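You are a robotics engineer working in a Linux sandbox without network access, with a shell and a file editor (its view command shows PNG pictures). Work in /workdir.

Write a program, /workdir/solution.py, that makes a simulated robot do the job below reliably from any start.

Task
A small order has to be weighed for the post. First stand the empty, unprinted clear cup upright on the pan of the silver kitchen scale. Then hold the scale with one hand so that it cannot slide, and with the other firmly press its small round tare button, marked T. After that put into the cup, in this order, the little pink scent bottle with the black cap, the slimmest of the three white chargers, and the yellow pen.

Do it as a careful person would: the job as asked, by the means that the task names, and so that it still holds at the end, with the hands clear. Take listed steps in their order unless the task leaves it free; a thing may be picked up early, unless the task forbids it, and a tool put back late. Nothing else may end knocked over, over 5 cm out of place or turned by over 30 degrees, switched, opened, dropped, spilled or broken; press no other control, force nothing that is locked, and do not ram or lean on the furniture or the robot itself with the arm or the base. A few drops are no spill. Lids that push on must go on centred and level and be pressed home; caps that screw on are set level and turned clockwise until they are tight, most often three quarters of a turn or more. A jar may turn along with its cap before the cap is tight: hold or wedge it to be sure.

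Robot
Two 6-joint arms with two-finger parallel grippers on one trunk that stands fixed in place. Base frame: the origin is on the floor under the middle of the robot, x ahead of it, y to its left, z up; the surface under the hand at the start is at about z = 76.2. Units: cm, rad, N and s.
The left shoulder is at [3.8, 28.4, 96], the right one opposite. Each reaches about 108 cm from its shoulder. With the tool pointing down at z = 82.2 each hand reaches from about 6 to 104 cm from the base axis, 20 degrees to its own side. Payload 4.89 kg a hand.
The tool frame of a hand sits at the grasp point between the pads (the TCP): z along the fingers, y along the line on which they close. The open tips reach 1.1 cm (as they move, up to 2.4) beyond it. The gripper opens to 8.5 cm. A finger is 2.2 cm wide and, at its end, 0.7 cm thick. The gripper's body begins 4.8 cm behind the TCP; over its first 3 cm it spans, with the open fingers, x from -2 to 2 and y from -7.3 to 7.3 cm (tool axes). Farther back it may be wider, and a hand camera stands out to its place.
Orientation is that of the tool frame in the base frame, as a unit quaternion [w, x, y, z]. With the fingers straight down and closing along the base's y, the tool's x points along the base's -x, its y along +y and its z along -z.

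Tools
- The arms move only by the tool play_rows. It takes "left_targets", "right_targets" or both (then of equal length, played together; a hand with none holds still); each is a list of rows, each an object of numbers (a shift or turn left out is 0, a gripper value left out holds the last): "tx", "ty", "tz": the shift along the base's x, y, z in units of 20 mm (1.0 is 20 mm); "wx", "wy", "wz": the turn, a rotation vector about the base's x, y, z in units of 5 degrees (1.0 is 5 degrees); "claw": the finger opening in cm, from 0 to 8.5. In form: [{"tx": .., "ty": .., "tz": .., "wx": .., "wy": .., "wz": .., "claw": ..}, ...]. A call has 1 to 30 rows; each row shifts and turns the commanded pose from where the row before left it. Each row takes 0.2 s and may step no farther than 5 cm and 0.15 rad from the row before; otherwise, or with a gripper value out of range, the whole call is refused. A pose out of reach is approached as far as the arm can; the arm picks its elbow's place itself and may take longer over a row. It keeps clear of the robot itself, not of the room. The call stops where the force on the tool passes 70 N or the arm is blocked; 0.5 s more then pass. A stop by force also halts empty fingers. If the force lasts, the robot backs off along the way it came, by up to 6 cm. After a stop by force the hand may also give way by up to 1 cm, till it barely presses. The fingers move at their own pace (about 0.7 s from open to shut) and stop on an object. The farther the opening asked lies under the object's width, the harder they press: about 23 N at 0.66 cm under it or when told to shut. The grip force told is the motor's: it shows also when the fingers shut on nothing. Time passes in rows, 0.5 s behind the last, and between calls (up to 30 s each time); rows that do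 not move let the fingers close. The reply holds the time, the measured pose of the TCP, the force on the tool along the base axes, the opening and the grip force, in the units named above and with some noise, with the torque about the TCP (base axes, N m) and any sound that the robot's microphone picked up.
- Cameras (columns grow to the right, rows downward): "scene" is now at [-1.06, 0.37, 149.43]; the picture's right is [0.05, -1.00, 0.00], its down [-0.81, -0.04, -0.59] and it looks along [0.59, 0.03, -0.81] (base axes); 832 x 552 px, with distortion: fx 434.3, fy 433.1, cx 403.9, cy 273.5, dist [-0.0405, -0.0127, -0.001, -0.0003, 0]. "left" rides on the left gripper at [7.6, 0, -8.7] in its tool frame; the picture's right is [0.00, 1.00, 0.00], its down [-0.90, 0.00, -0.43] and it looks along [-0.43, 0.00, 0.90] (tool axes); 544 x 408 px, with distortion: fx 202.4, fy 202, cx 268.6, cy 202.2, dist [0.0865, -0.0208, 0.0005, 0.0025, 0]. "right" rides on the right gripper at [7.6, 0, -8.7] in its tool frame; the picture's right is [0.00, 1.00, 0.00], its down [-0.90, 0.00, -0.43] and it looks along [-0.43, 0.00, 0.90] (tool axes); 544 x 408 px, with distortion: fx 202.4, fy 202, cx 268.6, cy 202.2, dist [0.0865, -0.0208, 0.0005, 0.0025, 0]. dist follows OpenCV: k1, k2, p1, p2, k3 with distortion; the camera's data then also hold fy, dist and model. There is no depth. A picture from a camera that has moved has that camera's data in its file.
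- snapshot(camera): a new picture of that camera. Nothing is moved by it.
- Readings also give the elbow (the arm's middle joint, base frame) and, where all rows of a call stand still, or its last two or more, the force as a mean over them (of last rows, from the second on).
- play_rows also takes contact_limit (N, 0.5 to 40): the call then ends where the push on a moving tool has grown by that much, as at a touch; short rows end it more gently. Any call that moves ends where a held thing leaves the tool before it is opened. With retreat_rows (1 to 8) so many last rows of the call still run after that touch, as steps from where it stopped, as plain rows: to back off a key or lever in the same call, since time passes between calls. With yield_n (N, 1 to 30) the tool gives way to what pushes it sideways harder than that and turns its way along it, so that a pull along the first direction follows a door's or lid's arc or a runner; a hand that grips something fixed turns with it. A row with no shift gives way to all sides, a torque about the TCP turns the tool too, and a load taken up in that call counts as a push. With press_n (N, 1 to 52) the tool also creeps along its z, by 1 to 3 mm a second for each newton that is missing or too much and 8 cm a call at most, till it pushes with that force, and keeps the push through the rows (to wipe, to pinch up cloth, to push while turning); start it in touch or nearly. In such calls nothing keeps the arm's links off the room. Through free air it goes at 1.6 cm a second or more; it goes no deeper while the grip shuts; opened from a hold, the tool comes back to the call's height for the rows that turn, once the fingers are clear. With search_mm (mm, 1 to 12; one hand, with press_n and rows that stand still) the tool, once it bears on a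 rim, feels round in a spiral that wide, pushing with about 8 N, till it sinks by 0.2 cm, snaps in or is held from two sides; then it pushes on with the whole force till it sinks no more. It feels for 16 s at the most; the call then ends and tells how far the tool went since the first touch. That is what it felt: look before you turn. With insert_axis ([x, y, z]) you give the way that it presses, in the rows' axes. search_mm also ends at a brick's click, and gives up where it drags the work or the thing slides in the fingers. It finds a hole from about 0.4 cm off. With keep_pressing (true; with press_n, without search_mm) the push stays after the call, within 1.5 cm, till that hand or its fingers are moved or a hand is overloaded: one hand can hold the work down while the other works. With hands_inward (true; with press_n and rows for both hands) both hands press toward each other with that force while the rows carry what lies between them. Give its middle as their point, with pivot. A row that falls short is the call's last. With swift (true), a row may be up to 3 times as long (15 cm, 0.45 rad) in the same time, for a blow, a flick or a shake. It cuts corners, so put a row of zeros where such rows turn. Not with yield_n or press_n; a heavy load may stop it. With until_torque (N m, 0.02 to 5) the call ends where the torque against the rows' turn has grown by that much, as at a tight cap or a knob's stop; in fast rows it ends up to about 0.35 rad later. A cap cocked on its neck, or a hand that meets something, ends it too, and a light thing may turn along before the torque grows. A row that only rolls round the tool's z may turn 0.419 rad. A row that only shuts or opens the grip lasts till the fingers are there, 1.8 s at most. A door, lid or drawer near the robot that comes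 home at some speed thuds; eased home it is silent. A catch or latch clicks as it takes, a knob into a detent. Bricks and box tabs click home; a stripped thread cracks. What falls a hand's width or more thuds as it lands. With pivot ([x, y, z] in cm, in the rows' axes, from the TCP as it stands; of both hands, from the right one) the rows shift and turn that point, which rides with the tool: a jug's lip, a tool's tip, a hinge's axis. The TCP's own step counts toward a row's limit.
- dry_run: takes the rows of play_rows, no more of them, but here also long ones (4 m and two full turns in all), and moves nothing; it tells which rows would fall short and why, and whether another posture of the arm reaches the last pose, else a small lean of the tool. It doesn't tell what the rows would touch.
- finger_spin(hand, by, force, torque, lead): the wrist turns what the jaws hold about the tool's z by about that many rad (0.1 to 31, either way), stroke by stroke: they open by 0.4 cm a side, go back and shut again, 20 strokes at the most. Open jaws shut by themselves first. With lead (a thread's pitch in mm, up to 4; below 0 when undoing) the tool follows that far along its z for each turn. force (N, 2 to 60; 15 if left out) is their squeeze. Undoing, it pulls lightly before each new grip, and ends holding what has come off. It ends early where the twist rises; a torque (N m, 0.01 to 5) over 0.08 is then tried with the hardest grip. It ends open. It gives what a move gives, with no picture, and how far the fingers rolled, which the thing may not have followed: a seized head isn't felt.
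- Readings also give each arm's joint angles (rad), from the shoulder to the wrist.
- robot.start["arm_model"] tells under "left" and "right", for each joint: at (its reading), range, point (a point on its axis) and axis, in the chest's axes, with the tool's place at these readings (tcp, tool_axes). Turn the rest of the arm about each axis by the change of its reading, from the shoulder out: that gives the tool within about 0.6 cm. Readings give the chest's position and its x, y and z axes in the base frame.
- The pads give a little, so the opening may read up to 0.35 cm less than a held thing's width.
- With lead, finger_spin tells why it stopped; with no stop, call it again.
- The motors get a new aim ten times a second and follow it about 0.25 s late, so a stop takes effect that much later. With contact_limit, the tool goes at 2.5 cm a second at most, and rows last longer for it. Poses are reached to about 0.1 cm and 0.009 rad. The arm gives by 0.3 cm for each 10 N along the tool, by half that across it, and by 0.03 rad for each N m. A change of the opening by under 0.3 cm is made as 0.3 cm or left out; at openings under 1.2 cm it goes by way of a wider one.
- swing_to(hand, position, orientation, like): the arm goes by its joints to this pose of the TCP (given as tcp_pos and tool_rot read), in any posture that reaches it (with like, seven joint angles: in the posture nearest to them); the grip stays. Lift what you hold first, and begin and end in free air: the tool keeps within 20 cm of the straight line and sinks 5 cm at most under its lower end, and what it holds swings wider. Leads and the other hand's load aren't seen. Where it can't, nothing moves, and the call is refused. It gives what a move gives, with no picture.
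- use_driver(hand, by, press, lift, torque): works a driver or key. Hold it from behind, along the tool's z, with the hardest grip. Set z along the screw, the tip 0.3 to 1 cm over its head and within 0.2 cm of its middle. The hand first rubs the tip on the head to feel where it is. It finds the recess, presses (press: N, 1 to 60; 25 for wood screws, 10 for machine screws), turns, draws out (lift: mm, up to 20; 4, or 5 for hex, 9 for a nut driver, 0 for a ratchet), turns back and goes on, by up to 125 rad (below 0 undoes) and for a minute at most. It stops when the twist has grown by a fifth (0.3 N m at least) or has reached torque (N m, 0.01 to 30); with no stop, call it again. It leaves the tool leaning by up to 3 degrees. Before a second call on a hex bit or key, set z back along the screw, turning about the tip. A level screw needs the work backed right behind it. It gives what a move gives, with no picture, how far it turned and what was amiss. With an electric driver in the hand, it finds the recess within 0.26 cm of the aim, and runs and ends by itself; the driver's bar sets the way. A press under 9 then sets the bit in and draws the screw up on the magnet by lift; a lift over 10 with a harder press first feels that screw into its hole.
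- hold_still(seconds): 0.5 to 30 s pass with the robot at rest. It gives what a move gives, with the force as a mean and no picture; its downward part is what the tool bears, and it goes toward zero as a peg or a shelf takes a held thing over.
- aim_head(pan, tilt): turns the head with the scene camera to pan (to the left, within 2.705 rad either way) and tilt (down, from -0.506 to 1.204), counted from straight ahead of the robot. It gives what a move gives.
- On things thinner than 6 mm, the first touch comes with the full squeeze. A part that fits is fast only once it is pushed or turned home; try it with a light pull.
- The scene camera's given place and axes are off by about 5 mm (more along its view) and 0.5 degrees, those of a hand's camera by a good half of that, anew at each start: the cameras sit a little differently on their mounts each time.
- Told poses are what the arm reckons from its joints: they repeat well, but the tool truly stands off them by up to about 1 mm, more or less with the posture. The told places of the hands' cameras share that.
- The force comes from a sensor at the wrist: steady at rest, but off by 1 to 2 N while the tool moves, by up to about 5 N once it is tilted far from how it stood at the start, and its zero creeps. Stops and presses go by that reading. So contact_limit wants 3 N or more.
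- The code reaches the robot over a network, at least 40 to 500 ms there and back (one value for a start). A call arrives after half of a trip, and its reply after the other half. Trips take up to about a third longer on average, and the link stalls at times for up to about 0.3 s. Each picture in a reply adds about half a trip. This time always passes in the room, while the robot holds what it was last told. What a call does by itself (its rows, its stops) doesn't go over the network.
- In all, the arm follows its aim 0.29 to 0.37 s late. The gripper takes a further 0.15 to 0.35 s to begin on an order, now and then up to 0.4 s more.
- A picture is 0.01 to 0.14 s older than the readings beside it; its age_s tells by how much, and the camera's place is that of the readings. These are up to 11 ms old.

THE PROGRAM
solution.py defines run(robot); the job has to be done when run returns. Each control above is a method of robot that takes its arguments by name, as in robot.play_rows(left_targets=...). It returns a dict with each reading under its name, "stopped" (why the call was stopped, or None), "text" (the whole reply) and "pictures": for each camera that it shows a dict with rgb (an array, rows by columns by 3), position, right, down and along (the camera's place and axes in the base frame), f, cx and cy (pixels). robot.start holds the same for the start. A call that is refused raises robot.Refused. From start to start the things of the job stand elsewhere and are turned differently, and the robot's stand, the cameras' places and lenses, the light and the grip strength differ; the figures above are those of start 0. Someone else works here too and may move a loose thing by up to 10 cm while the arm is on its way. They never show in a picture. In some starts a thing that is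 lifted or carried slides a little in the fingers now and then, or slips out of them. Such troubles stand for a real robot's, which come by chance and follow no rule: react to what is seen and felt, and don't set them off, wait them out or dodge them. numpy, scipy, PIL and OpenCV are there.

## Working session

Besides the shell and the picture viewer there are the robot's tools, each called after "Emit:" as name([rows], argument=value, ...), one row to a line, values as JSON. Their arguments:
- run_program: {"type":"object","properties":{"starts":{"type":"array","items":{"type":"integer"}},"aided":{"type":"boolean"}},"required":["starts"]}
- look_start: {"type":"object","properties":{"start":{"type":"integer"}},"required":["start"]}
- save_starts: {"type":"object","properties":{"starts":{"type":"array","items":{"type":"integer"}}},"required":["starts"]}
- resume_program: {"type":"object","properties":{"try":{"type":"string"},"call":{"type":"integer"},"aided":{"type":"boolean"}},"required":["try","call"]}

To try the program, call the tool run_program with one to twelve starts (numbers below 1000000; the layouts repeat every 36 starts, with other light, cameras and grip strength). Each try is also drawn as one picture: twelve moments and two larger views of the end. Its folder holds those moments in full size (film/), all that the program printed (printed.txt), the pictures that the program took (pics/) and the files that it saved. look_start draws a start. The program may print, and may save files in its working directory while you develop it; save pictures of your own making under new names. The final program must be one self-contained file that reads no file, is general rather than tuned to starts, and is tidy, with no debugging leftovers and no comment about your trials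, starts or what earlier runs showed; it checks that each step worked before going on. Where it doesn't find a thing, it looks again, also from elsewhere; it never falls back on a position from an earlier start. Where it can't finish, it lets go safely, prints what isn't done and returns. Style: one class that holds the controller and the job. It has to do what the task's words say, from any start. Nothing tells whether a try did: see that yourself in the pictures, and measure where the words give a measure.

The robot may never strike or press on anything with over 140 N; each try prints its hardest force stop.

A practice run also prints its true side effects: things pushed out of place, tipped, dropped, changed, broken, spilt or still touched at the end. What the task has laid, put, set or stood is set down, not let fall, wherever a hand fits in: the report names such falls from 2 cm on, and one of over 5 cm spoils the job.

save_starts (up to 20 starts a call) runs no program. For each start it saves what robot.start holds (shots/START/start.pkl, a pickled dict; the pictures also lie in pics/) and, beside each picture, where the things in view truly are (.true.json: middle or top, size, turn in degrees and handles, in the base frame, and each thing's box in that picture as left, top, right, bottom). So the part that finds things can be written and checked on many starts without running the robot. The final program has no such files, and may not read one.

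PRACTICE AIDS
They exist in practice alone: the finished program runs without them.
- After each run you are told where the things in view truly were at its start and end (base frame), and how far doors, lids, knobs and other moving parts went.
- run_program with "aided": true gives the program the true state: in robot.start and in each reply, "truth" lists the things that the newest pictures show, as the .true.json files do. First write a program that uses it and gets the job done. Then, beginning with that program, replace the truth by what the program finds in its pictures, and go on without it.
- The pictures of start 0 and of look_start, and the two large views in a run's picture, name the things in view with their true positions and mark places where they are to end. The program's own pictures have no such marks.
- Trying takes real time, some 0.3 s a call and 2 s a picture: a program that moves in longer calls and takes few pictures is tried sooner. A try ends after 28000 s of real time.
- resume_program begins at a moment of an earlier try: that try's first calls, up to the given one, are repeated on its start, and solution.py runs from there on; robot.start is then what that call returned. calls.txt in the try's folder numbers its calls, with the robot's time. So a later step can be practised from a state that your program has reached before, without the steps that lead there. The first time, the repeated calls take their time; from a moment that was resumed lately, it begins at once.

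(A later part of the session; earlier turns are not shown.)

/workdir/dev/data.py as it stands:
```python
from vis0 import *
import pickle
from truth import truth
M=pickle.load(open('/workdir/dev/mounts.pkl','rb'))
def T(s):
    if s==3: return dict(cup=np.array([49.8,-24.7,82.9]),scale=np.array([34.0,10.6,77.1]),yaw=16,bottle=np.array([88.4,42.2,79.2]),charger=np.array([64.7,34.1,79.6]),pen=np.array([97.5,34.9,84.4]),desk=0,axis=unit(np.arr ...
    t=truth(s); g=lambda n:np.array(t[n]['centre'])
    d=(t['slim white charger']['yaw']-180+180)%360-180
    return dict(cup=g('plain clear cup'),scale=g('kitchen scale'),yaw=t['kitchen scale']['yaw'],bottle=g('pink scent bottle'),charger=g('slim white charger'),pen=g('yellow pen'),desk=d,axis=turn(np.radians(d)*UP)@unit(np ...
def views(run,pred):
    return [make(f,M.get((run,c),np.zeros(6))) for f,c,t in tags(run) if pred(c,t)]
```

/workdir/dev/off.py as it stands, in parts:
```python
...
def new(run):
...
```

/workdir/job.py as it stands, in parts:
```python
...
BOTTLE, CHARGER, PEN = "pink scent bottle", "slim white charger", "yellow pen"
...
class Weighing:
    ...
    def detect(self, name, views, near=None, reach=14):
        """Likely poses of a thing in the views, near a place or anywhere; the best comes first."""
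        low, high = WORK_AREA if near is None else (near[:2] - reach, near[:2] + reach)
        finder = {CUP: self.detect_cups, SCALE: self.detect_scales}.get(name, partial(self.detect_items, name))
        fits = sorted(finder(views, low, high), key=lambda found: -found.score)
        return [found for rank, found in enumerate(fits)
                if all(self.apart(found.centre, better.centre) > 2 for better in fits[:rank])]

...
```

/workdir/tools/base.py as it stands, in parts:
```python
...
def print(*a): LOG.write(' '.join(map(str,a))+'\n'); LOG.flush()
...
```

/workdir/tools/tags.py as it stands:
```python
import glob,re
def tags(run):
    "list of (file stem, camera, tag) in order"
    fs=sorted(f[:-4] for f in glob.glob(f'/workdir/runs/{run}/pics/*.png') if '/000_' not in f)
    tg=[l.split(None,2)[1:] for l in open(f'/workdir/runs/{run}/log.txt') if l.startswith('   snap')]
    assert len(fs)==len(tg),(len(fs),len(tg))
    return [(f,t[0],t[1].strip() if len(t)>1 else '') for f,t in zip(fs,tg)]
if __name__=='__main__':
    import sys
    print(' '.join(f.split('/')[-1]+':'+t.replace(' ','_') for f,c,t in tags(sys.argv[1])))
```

```bash
cd /workdir && sed -n '/STEP put the yellow/,/^DISPLAY/p' runs/036_start319/log.txt | grep -v snap | cut -c1-210; echo; sed -n '/STEP put the yellow/,$p' runs/036_start388/log.txt | grep  'DETECT\|GRASP\|RELEASE\|TROUB' | cut -c1-210; echo;  sed -n '/STEP put the slim/,/GRASP/p' runs/036_start466/log.txt | grep  'DETECT\|GRASP' | cut -c1-200
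```

```text
STEP put the yellow pen into the cup
go l [48.0 52.0 112.0] [-0.0 0.0 -1.0] e0.06 F [-0.1 -0.1 -0.7] w 8.52 t 358.5 
DETECT yellow pen 12 0.74 [93.06 28.85 89.63] [0.11 -0.18 0.98] | 0.44 [86.46 -9.95 85.41] [-0.17 0.98 -0.01]
go l [87.93 24.57 105.0] [0.43 -0.07 -0.9] e0.12 F [0.2 -0.5 1.1] w 8.52 t 371.8 
go l [88.82 30.51 105.0] [0.43 -0.06 -0.9] e0.09 F [0.1 -0.4 1.4] w 8.52 t 373.3 
go l [83.43 28.29 105.0] [0.43 -0.07 -0.9] e0.08 F [0.7 -0.4 1.6] w 8.52 t 374.9 
DETECT yellow pen 3 0.91 [92.91 28.91 89.83] [0.11 -0.19 0.98]
PLAN cost 0.38
GRASP yellow pen 0.91 [92.91 28.91 89.83] [0.11 -0.19 0.98] -> [92.56 28.85 91.43] z [0.21 0.04 -0.98] y [-0.41 -0.9 -0.13] w 1.1 cost 0.38
go l [93.85 26.6 105.0] [0.21 0.04 -0.98] e0.14 F [-0.1 0.1 0.4] w 3.0 t 394.4 
go l [93.85 26.6 103.15] [0.21 0.04 -0.98] e0.05 F [-0.5 0.0 0.7] w 3.0 t 395.5 
go l [93.04 28.01 95.82] [0.21 0.04 -0.98] e0.12 F [0.2 -0.3 0.5] w 3.0 t 399.3 
HOVER 0.47 [93.02 28.92 89.73]
go l [93.04 28.2 94.85] [0.21 0.04 -0.98] e0.08 F [0.5 -0.7 0.8] w 3.0 t 401.1 
go l [92.67 28.85 91.43] [0.21 0.04 -0.98] e0.01 F [-0.2 -0.1 0.7] w 3.0 t 403.3 
grip left 0 1.08 27.2 [-0.1, -0.2, 0.7]
go l [94.06 26.4 104.1] [0.21 0.04 -0.98] e0.12 F [0.2 -0.8 0.4] w 1.08 t 407.8 
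RELEASE [1.16 1.69 1.81] z [-0.3 0.17 -0.94] spot [1.05 1.82] fall 0.0
go l [94.13 26.43 115.12] [0.22 0.04 -0.98] e5.23 F [-0.7 -0.3 0.6] w 1.08 t 410.0 
go l [94.13 26.43 115.12] [0.22 0.04 -0.97] e4.42 F [0.0 -0.2 0.2] w 1.08 t 411.1 
TROUBLE RuntimeError('the left hand did not get where it was sent')
go l [44.56 -6.32 110.71] [0.22 0.04 -0.98] e0.07 F [0.3 0.3 0.0] w 1.08 t 423.5 
go l [37.31 -21.12 110.71] [0.22 0.04 -0.97] e0.02 F [0.3 -0.6 0.0] w 1.08 t 425.6 
go l [37.32 -21.14 76.2] [0.22 0.04 -0.97] e14.60 F [0.4 -0.5 1.3] w 1.08 t 435.6 touch
grip left 3.08 3.08 0.0 [-0.1, -0.1, 0.4]
go l [37.37 -21.13 96.8] [0.22 0.04 -0.97] e0.05 F [-0.3 -0.3 0.4] w 3.08 t 439.1 
go r [48.0 -52.0 112.0] [-0.0 0.0 -1.0] e0.05 F [-0.3 -0.1 0.6] w 0.0 t 440.1 
go l [37.33 -21.13 105.0] [0.22 0.04 -0.97] e0.02 F [-0.2 -0.2 0.5] w 3.08 t 441.5 
go l [48.0 52.0 112.0] [0.0 -0.0 -1.0] e0.16 F [-0.3 -0.7 -0.2] w 3.08 t 448.3 
STEP put the yellow pen into the cup
      TRUTH yellow pen [92.5 29.9 84.4] -> [40.0 -23.5 76.7] -144.0 90
go r [35.02 -16.71 105.0] [0.0 -0.01 -1.0] e0.08 F [-0.8 -0.2 0.7] w 8.47 t 452.1 
go r [38.34 -21.71 105.0] [-0.0 0.0 -1.0] e0.09 F [-0.4 0.4 0.4] w 8.47 t 453.6 
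go r [32.52 -21.98 105.0] [0.0 -0.0 -1.0] e0.03 F [-0.6 -0.4 0.6] w 8.47 t 455.1 
DETECT yellow pen 3 0.90 [42.99 -27.69 76.77] [0.6 -0.79 -0.12]
go r [46.47 -23.6 105.0] [0.01 -0.0 -1.0] e0.02 F [-0.5 0.6 0.2] w 8.47 t 465.8 
go r [46.47 -23.6 96.2] [-0.0 -0.0 -1.0] e0.06 F [-0.4 0.4 0.5] w 8.47 t 467.2 
go r [44.53 -29.28 96.2] [-0.0 0.0 -1.0] e0.02 F [-0.8 -0.1 0.4] w 8.47 t 468.7 
go r [40.77 -24.82 96.2] [-0.0 -0.0 -1.0] e0.01 F [-0.3 -0.2 -0.2] w 8.47 t 470.2 
DETECT yellow pen 3 0.93 [43.02 -27.74 76.83] [0.58 -0.81 -0.1]
PLAN cost 0.99
GRASP yellow pen 0.93 [43.02 -27.74 76.83] [0.58 -0.81 -0.1] -> [35.82 -18.17 78.98] z [0.54 -0.54 -0.64] y [-0.8 -0.56 -0.21] w 1.1 cost 0.99
go r [40.77 -24.82 105.0] [0.01 -0.0 -1.0] e0.06 F [-0.3 -0.1 -0.2] w 8.47 t 483.4 
go r [35.82 -18.17 105.0] [0.54 -0.55 -0.64] e0.07 F [0.0 1.1 -0.3] w 3.0 t 488.7 
go r [35.82 -18.17 90.98] [0.54 -0.55 -0.64] e0.09 F [-0.1 0.5 -0.5] w 3.0 t 490.5 
go r [35.82 -18.17 83.48] [0.54 -0.54 -0.64] e0.08 F [0.0 1.3 -0.3] w 2.95 t 494.3 
HOVER 0.92 [43.02 -27.76 76.65]
go r [35.82 -18.18 82.48] [0.54 -0.54 -0.64] e0.04 F [-0.5 1.0 -0.3] w 3.0 t 496.0 
go r [35.82 -18.18 78.98] [0.54 -0.54 -0.64] e0.09 F [-0.3 1.1 -0.3] w 2.95 t 498.3 
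grip right 0 0.92 26.6 [0.2, 1.1, -0.4]
go r [35.81 -18.1 82.95] [0.54 -0.54 -0.64] e0.05 F [0.0 1.2 -0.5] w 0.92 t 501.7 
RELEASE [0.35 1.07 1.62] z [0.41 0.41 -0.82] spot [1.05 1.82] fall 0.0
go r [35.79 -18.13 95.98] [0.54 -0.54 -0.64] e0.06 F [-0.3 1.3 -0.7] w 0.92 t 504.2 
go r [36.64 -2.74 109.28] [0.54 -0.54 -0.64] e0.08 F [0.0 1.2 -0.3] w 0.92 t 506.4 
go r [37.48 6.64 109.28] [0.4 0.4 -0.82] e0.10 F [1.1 0.0 -1.1] w 0.92 t 510.2 
go r [37.48 6.64 109.28] [0.41 0.41 -0.82] e0.04 F [1.3 0.6 -0.9] w 0.92 t 511.2 
TRACK clear cup 0.26 0.49 [37.1 5.32 91.72]
go r [37.44 6.39 109.28] [0.41 0.41 -0.82] e0.12 F [1.4 0.8 -1.3] w 0.92 t 512.6 
go r [37.44 6.39 93.13] [0.41 0.41 -0.82] e1.91 F [1.9 1.1 0.7] w 0.89 t 519.5 touch
grip right 1.72 1.68 0.1 [1.4, 0.8, -0.7]
go r [37.38 6.44 104.0] [0.41 0.4 -0.82] e0.05 F [1.3 0.9 -1.8] w 1.68 t 523.1 
go r [37.4 6.41 105.0] [0.41 0.4 -0.82] e0.01 F [1.0 0.8 -1.2] w 1.68 t 524.1 
go r [48.0 -52.0 112.0] [0.01 0.01 -1.0] e0.08 F [-1.0 0.3 0.0] w 8.52 t 528.1 
go l [34.64 11.54 105.0] [0.0 0.01 -1.0] e0.10 F [-0.1 -0.4 -0.2] w 8.52 t 531.3 
go l [38.49 16.15 105.0] [-0.0 -0.01 -1.0] e0.11 F [0.0 -0.7 -0.1] w 8.52 t 532.8 
      TRUTH yellow pen [40.0 -23.5 76.7] -> [38.9 8.7 87.9] 97.0 167
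go l [32.73 17.05 105.0] [0.0 0.0 -1.0] e0.10 F [0.0 0.2 -0.1] w 8.52 t 534.3 
DETECT scale 3 0.86 [37.2 6.97 78.0] [-1.0 0.04 -0.0] | 0.53 [34.51 34.29 78.0] [-1.0 -0.01 -0.0]
DETECT clear cup 3 0.56 [37.14 5.59 91.7]  | 0.19 [44.19 -1.36 91.43]  | 0.14 [38.78 0.78 91.4] 
DISPLAY 2 max 0.44 width [4.0 3.95] diff 0.18

DETECT yellow pen 12 0.84 [93.13 28.78 89.78] [0.09 -0.18 0.98] | 0.45 [86.89 -10.84 85.21] [0.25 -0.97 -0.08]
DETECT yellow pen 3 0.91 [92.98 28.84 89.95] [0.1 -0.19 0.98]
GRASP yellow pen 0.91 [92.98 28.84 89.95] [0.1 -0.19 0.98] -> [92.61 28.8 91.55] z [0.21 0.03 -0.98] y [-0.45 -0.89 -0.12] w 1.1 cost 0.38
RELEASE [1.0 1.76 1.89] z [-0.24 0.24 -0.94] spot [1.05 1.82] fall 0.0
TROUBLE RuntimeError('the left hand did not get where it was sent')
DETECT yellow pen 3 0.60 [47.22 -33.7 76.79] [0.6 -0.79 -0.1] | 0.08 [43.19 -32.41 89.86] [0.01 -0.34 0.94]
DETECT yellow pen 3 0.44 [47.2 -33.83 76.75] [0.59 -0.8 -0.12] | 0.13 [45.44 -32.82 86.06] [-0.31 0.3 0.9]
DETECT yellow pen 3 0.50 [47.22 -33.58 76.68] [0.6 -0.79 -0.07]
DETECT yellow pen 3 0.06 [84.14 14.46 92.43] [0.91 -0.14 -0.4] | 0.01 [80.64 14.95 91.06] [-0.64 0.41 0.65]
DETECT yellow pen 12 0.53 [86.87 -10.84 85.13] [0.25 -0.96 -0.09] | 0.34 [89.41 -3.54 85.4] [-0.34 0.94 0.11]
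DETECT yellow pen 3 0.48 [80.05 3.36 83.36] [-0.95 -0.32 0.03] | 0.45 [86.37 -9.55 85.48] [-0.05 0.99 -0.13]
DETECT yellow pen 3 0.39 [90.24 -2.5 84.39] [-0.51 -0.63 0.59]
DETECT yellow pen 3 0.52 [80.5 3.52 83.32] [-0.94 -0.33 0.1] | 0.48 [87.0 -11.68 85.21] [0.47 -0.78 -0.42] | 0.44 [83.1 4.13 83.77] [0.96 0.25 0.11]
DETECT yellow pen 3 0.41 [88.95 1.72 84.17] [0.52 -0.83 -0.18] | 0.38 [90.13 -2.08 84.4] [-0.5 -0.64 0.59]
DETECT yellow pen 3 0.52 [47.25 -33.79 76.48] [0.6 -0.77 -0.22]
DETECT yellow pen 3 0.57 [47.09 -33.76 76.86] [0.58 -0.81 -0.1]
GRASP yellow pen 0.57 [47.09 -33.76 76.86] [0.58 -0.81 -0.1] -> [40.09 -24.04 79.02] z [0.44 -0.62 -0.65] y [-0.81 -0.58 -0.0] w 1.1 cost 1.0
RELEASE [1.15 1.87 1.64] z [0.35 0.35 -0.87] spot [1.05 1.82] fall 0.0
DETECT scale 3 0.87 [30.13 1.88 78.0] [-0.91 -0.42 -0.0] | 0.38 [31.42 32.69 78.0] [0.16 -0.99 -0.0] | 0.32 [8.99 11.33 78.0] [-0.9 0.43 0.0]
DETECT clear cup 3 0.66 [30.78 0.44 91.56]  | 0.11 [37.09 7.19 91.38]  | 0.10 [25.89 7.56 89.55] 
DETECT yellow pen 3 0.01 [33.95 -0.02 78.04] [0.79 -0.26 -0.55] | 0.00 [30.93 4.5 87.36] [0.2 -0.7 -0.69]

DETECT slim white charger 12 0.69 [92.84 65.88 82.87] [0.04 -1.0 -0.07] | 0.65 [92.04 63.91 83.79] [-0.01 -1.0 -0.0] | 0.64 [94.06 68.08 81.54] [0.02 -1.0 -0.08]
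DETECT slim white charger 3 0.41 [93.05 66.65 82.6] [-0.0 -1.0 0.0] | 0.20 [86.17 62.37 79.52] [-0.86 -0.52 0.03]
DETECT slim white charger 3 0.27 [88.49 74.73 77.89] [0.54 -0.84 0.05]
DETECT slim white charger 3 0.40 [92.96 66.68 82.68] [0.09 -0.99 -0.1] | 0.23 [97.52 68.97 76.89] [0.23 -0.97 0.01]
DETECT slim white charger 3 0.30 [88.37 74.01 78.59] [0.5 -0.85 0.17] | 0.21 [89.35 71.42 78.61] [-0.06 1.0 0.03]
DETECT slim white charger 3 0.41 [92.62 66.39 83.15] [-0.01 -1.0 0.01]
DETECT slim white charger 3 0.39 [92.71 65.98 82.97] [0.11 -0.99 -0.02] | 0.31 [88.13 73.89 79.18] [-0.41 0.72 -0.57]
DETECT slim white charger 12 0.73 [92.26 64.34 83.68] [-0.01 0.99 0.12]
DETECT slim white charger 3 0.44 [93.1 63.93 82.76] [-0.16 0.99 0.02] | 0.42 [92.91 66.53 82.75] [0.1 -0.99 -0.11]
DETECT slim white charger 3 0.47 [92.73 65.79 82.95] [0.1 -1.0 -0.01] | 0.32 [88.48 74.73 77.87] [0.53 -0.84 0.1]
DETECT slim white charger 3 0.33 [50.09 -54.39 78.68] [-0.04 -0.95 -0.3] | 0.32 [50.73 -60.44 76.37] [-0.32 0.81 0.5]
DETECT slim white charger 3 0.14 [29.16 -11.1 73.93] [0.13 -0.18 0.98] | 0.10 [36.68 -9.42 78.74] [0.99 -0.07 -0.07] | 0.07 [50.47 -10.75 83.73] [0.09 0.99 -0.05]
DETECT slim white charger 3 0.17 [32.25 11.16 77.0] [0.99 0.11 0.01] | 0.14 [50.49 -6.13 81.62] [1.0 -0.05 0.02] | 0.11 [51.33 -3.57 82.63] [0.02 -1.0 -0.07]
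DETECT slim white charger 3 0.17 [50.44 19.93 84.01] [-0.18 0.98 -0.01] | 0.16 [25.91 10.65 80.07] [0.0 0.0 1.0] | 0.13 [50.04 22.95 84.94] [-0.04 0.99 0.12]
DETECT slim white charger 3 0.08 [48.25 62.19 79.11] [-0.11 0.99 -0.01] | 0.06 [45.75 60.4 83.69] [0.03 0.99 -0.1] | 0.04 [45.37 57.08 85.04] [0.02 1.0 -0.0]
DETECT slim white charger 3 0.25 [51.61 -61.13 77.32] [0.94 -0.32 -0.04] | 0.10 [60.28 -54.11 81.14] [0.16 0.09 0.98] | 0.08 [64.75 -55.07 85.18] [-0.03 0.04 1.0]
DETECT slim white charger 3 0.26 [62.62 -19.83 79.11] [0.14 0.99 -0.0] | 0.26 [63.38 -13.33 77.61] [-0.04 1.0 -0.01]
DETECT slim white charger 3 0.32 [71.44 12.7 81.96] [-0.3 -0.19 0.93] | 0.31 [62.79 -12.18 78.85] [0.15 0.99 -0.01]
DETECT slim white charger 3 0.82 [60.41 29.02 79.94] [-1.0 0.0 0.01] | 0.16 [58.92 20.32 81.28] [0.12 -0.02 0.99]
GRASP slim white charger 0.82 [60.41 29.02 79.94] [-1.0 0.0 0.01] -> [59.61 29.02 81.25] z [0.0 0.0 -1.0] y [-1.0 0.0 0.0] w 6.0 cost 3.16
```

```bash
cd /workdir
cat > solution.py <<'E'
def run(robot):
    s=robot.start; print(s['right_tcp_pos'])
    s=robot.play_rows(right_targets=[{'tz':-0.5}]*6); print(s['right_tcp_pos'])
    for i in range(3):
        s=robot.play_rows(right_targets=[{'tz':-0.06}]*30,contact_limit=3); print(s['right_tcp_pos'],s['right_wrist_force'],s['right_opening'],s['stopped'] and 'touch')
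        if s['stopped']: break
E
```

```text
(no output)
```

Emit:
resume_program(try="runs/027_start319", call=241, aided=true)

```text
start 319: the program ran to its end; ended at 591 s after 2 calls; force stops 0; side effects: pen is still touched; picture: runs/037_start319/film.png
truly, at the start (base frame, cm): plain clear cup middle [31.0, -36.4, 82.9], turned 58.0 degrees; kitchen scale pan top [37.2, 5.2, 78.0], turned 178.0 degrees; kitchen scale middle [37.3, 7.0, 77.1], turned 178.0 degrees; kitchen scale tare button middle [32.1, 15.8, 78.1], slid to -0.0 (shut 0.0, open 0.2); pink scent bottle middle [83.4, 37.2, 79.2], turned -90.0 degrees; slim white charger middle [59.7, 29.1, 79.6], turned 180.0 degrees; yellow pen middle [92.5, 29.9, 84.4], turned -91.0 degrees; spray button middle [80.7, 32.0, 98.0], slid to -0.0 (shut 0.0, open 0.6); big white charger middle [66.5, 25.9, 81.2], turned -149.0 degrees; charger cable plug middle [70.1, 28.0, 81.2], turned -149.0 degrees; big mostly teal gum bag middle [65.0, 44.2, 82.5], turned -90.0 degrees; short coiled cable middle [67.7, 27.2, 79.2], turned -50.0 degrees; small white charger middle [59.3, 20.4, 80.5], turned 80.0 degrees; long coiled cable middle [58.5, 20.0, 80.0], turned -90.0 degrees; vitamin box middle [70.0, 17.2, 81.4], turned -93.0 degrees; purple power bank middle [64.8, 27.2, 77.6], turned -90.0 degrees
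truly, at the end (base frame, cm): 
truly, parts that move: kitchen scale tare button slides from 0 (shut) to 2 (open) mm: -0 at the start, -0 to -0 on the way, -0 at the end; spray button slides from 0 (shut) to 6 (open) mm: -0 at the start, -0 to -0 on the way, -0 at the end
[36.13, 4.05, 108.98]
[36.12, 4.08, 102.99]
[36.12, 4.06, 100.61] [1.3, 0.8, 0.0] 0.92 touch
```

```bash
cd /workdir && cat > solution.py <<'E'
def run(robot):
    s=robot.start; print(s['left_tcp_pos'])
    s=robot.play_rows(left_targets=[{'tz':-0.45}]*8+[{}]*2); print(s['left_tcp_pos'])
    s=robot.play_rows(left_targets=[{'claw':3.3},{},{}]); s=robot.play_rows(left_targets=[{'tz':.5}]*8); print(s['text'][-150:])
E
```

```text
(no output)
```

Emit:
resume_program(try="runs/027_start319", call=128, aided=true)

```text
start 319: the program ran to its end; ended at 275 s after 3 calls; force stops 0; side effects: none; picture: runs/038_start319/film.png
truly, at the start (base frame, cm): plain clear cup middle [31.0, -36.4, 82.9], turned 58.0 degrees; kitchen scale pan top [37.2, 5.2, 78.0], turned 178.0 degrees; kitchen scale middle [37.3, 7.0, 77.1], turned 178.0 degrees; kitchen scale tare button middle [32.1, 15.8, 78.1], slid to -0.0 (shut 0.0, open 0.2); pink scent bottle middle [83.4, 37.2, 79.2], turned -90.0 degrees; slim white charger middle [59.7, 29.1, 79.6], turned 180.0 degrees; yellow pen middle [92.5, 29.9, 84.4], turned -91.0 degrees; spray button middle [80.7, 32.0, 98.0], slid to -0.0 (shut 0.0, open 0.6); big white charger middle [66.5, 25.9, 81.2], turned -149.0 degrees; charger cable plug middle [70.1, 28.0, 81.2], turned -149.0 degrees; big mostly teal gum bag middle [65.0, 44.2, 82.5], turned -90.0 degrees; short coiled cable middle [67.7, 27.2, 79.2], turned -50.0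 degrees; small white charger middle [59.3, 20.4, 80.5], turned 80.0 degrees; long coiled cable middle [58.5, 20.0, 80.0], turned -90.0 degrees; vitamin box middle [70.0, 17.2, 81.4], turned -93.0 degrees; purple power bank middle [64.8, 27.2, 77.6], turned -90.0 degrees
truly, at the end (base frame, cm): 
truly, parts that move: kitchen scale tare button slides from 0 (shut) to 2 (open) mm: -0 at the start, -0 to -0 on the way, -0 at the end; spray button slides from 0 (shut) to 6 (open) mm: -0 at the start, -0 to -0 on the way, -0 at the end
[38.22, 4.87, 103.07]
[38.2, 4.87, 95.84]
of: [2.967, -2.967]
chest position: [0.0, 0.02, 96.01]
chest axes: [[1.0, 0.0, 0.0], [0.0, 1.0, 0.0], [0.0, 0.0, 1.0]]
head pan, tilt: [-0.136, 0.792]
```

```bash
cd /workdir && export OMP_NUM_THREADS=1 OPENBLAS_NUM_THREADS=1; for r in runs/025_* runs/021_*; do sed -n '/STEP put the yellow/,$p' $r/log.txt | grep -v snap | grep -A2 -m1 RELEASE | tail -2 | cut -c1-62 | tr '\n' '|'; grep 'GRASP yellow' $r/log.txt | head -1| sed 's/.*cost/cost/'; done
cat > dev/t38.py <<'E'
from off import *
J=new('036_start466'); I=J.idx('survey')
J.album=[J.v(n) for n in I[:12] if J.snaps[n]['camera']!='scene']
fit=J.fit
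def f(name,views,c,a,sl,g=1.0):
    r=fit(name,views,c,a,sl,g)
    if sl==(0.4,0): print('  rough',c,'->',r.centre,'%.2f %.2f'%(r.score,r.merit))
    return r
J.fit=f
t=time.time(); print([(round(x.score,2),x.centre) for x in J.detect(CHARGER,J.album)],time.time()-t)
E
cd dev && python t38.py
```

```text
go l [97.16 26.26 108.87] [0.43 0.34 -0.84] e0.08 F [-0.7 0.3 |go l [60.35 1.78 108.99] [0.43 0.34 -0.84] e0.12 F [-0.6 -0.9 |cost 0.86
go l [98.08 25.91 108.37] [0.44 0.33 -0.84] e0.08 F [-0.2 0.9 |go l [68.41 3.22 109.21] [0.44 0.33 -0.84] e0.04 F [-0.1 1.0 2|cost 1.37
go l [98.12 30.73 109.28] [0.42 0.41 -0.81] e0.07 F [0.3 1.4 -|go l [56.29 5.72 109.28] [0.42 0.41 -0.81] e0.07 F [0.4 1.2 -0|cost 3.24
go l [93.72 25.98 107.08] [0.44 0.38 -0.81] e0.07 F [-0.5 0.6 |go l [74.89 9.26 109.1] [0.44 0.38 -0.81] e0.09 F [-0.4 0.8 0.|cost 0.38
go l [91.92 26.42 109.22] [0.24 0.29 -0.93] e0.08 F [0.8 -0.1 |go l [74.44 5.19 109.37] [0.23 0.29 -0.93] e0.05 F [0.9 -0.1 0|cost 0.15
go l [93.89 20.76 107.5] [0.44 0.39 -0.81] e0.05 F [0.3 -1.7 0|go l [71.79 1.4 109.37] [0.44 0.39 -0.81] e0.01 F [0.6 -1.0 0.|cost 0.39
go l [93.71 20.82 105.96] [0.44 0.38 -0.81] e0.04 F [0.9 1.5 -|go l [48.09 -4.82 109.46] [0.44 0.38 -0.81] e0.15 F [1.5 1.5 -|cost 0.38
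go l [97.97 30.81 109.04] [0.41 0.42 -0.81] e0.06 F [1.7 0.7 0|go l [81.9 14.34 109.23] [0.41 0.42 -0.81] e0.04 F [1.8 0.9 0.|cost 0.38
go l [91.98 26.28 109.2] [0.23 0.3 -0.93] e0.09 F [1.2 -1.1 -0|go l [57.59 5.1 109.47] [0.23 0.3 -0.93] e0.05 F [0.9 -1.0 0.6|cost 0.15
go l [95.24 43.48 115.46] [0.36 -0.07 -0.93] e0.08 F [-0.2 -0.|go l [75.61 33.68 115.46] [0.36 -0.07 -0.93] e0.07 F [0.0 -0.6|cost 3.19
go l [93.97 25.74 109.2] [0.41 0.41 -0.81] e0.01 F [-0.5 0.8 0|go l [73.04 7.76 109.2] [0.42 0.41 -0.81] e0.05 F [-0.7 0.6 0.|cost 0.38
go l [98.75 25.68 107.89] [0.61 0.47 -0.64] e0.06 F [2.6 1.4 -|go l [80.0 6.61 108.44] [0.61 0.47 -0.64] e0.08 F [2.7 2.3 -0.|cost 1.28
go l [92.76 21.07 108.98] [0.35 0.54 -0.77] e0.07 F [-0.6 0.4 |go l [75.2 1.46 109.14] [0.35 0.54 -0.77] e0.13 F [-0.2 -0.2 1|cost 0.43
go l [98.72 25.72 108.07] [0.6 0.48 -0.64] e0.05 F [0.1 0.0 2.|go l [77.18 1.82 108.63] [0.6 0.48 -0.64] e0.13 F [0.1 -0.3 2.|cost 1.07
go l [93.74 25.82 106.74] [0.44 0.38 -0.81] e0.04 F [-0.4 0.0 |go l [71.48 7.75 109.12] [0.44 0.38 -0.81] e0.10 F [-0.5 -0.2 |cost 0.38
go l [93.73 20.89 106.21] [0.4 0.46 -0.79] e0.04 F [0.1 0.0 -0|go l [71.84 1.77 109.25] [0.4 0.46 -0.79] e0.08 F [0.0 0.7 0.0|cost 0.41
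go l [93.91 25.87 106.32] [0.42 0.4 -0.81] e0.06 F [0.1 -0.2 -|go l [68.59 4.64 109.13] [0.42 0.41 -0.81] e0.08 F [0.0 0.3 -1|cost 0.38
go l [96.53 30.58 109.54] [0.37 0.53 -0.77] e0.05 F [-0.5 1.1 |go l [83.33 13.02 109.54] [0.37 0.53 -0.77] e0.06 F [-0.6 0.7 |cost 0.42
go l [96.84 43.86 115.42] [0.3 -0.31 -0.9] e2.89 F [-0.2 0.7 -|go l [74.51 33.25 115.42] [0.3 -0.31 -0.9] e0.08 F [0.6 0.8 -0|cost 6.36
go l [96.04 43.54 115.51] [0.38 -0.08 -0.92] e0.06 F [-0.1 -0.|go l [72.96 31.27 115.51] [0.38 -0.08 -0.92] e0.10 F [-0.2 -0.|cost 4.36
  rough [92.6 65.2 83.3] -> [92.74 65.27 83.17] 0.71 0.76
  rough [91.4 62.2 84.5] -> [92.15 63.96 83.68] 0.60 0.77
  rough [94.4 68.8 81.5] -> [93.89 67.92 81.72] 0.66 0.75
  rough [60.2 29.2 80.9] -> [60.42 29.1  79.93] 0.71 0.76
  rough [96.2 71.8 79.1] -> [92.75 65.9  83.02] 0.73 0.80
  rough [97.4 74.8 77.3] -> [97.65 74.55 77.6 ] 0.20 0.54
  rough [82.4 59.8 80.9] -> [83.15 60.67 81.22] 0.34 0.54
  rough [59.  19.6 81.5] -> [59.1  19.9  81.43] 0.30 0.56
  rough [98.6 35.8 84.5] -> [99.38 36.24 83.77] 0.43 0.61
[(np.float64(0.73), array([92.75, 65.9 , 83.02])), (np.float64(0.71), array([60.43, 29.09, 79.92]))] 8.939932584762573
```

```bash
cd /workdir && ls && wc -l job.py
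```

```text
dev
job.py
pics
runs
shots
solution.py
start0
tools
view
1353 job.py
```

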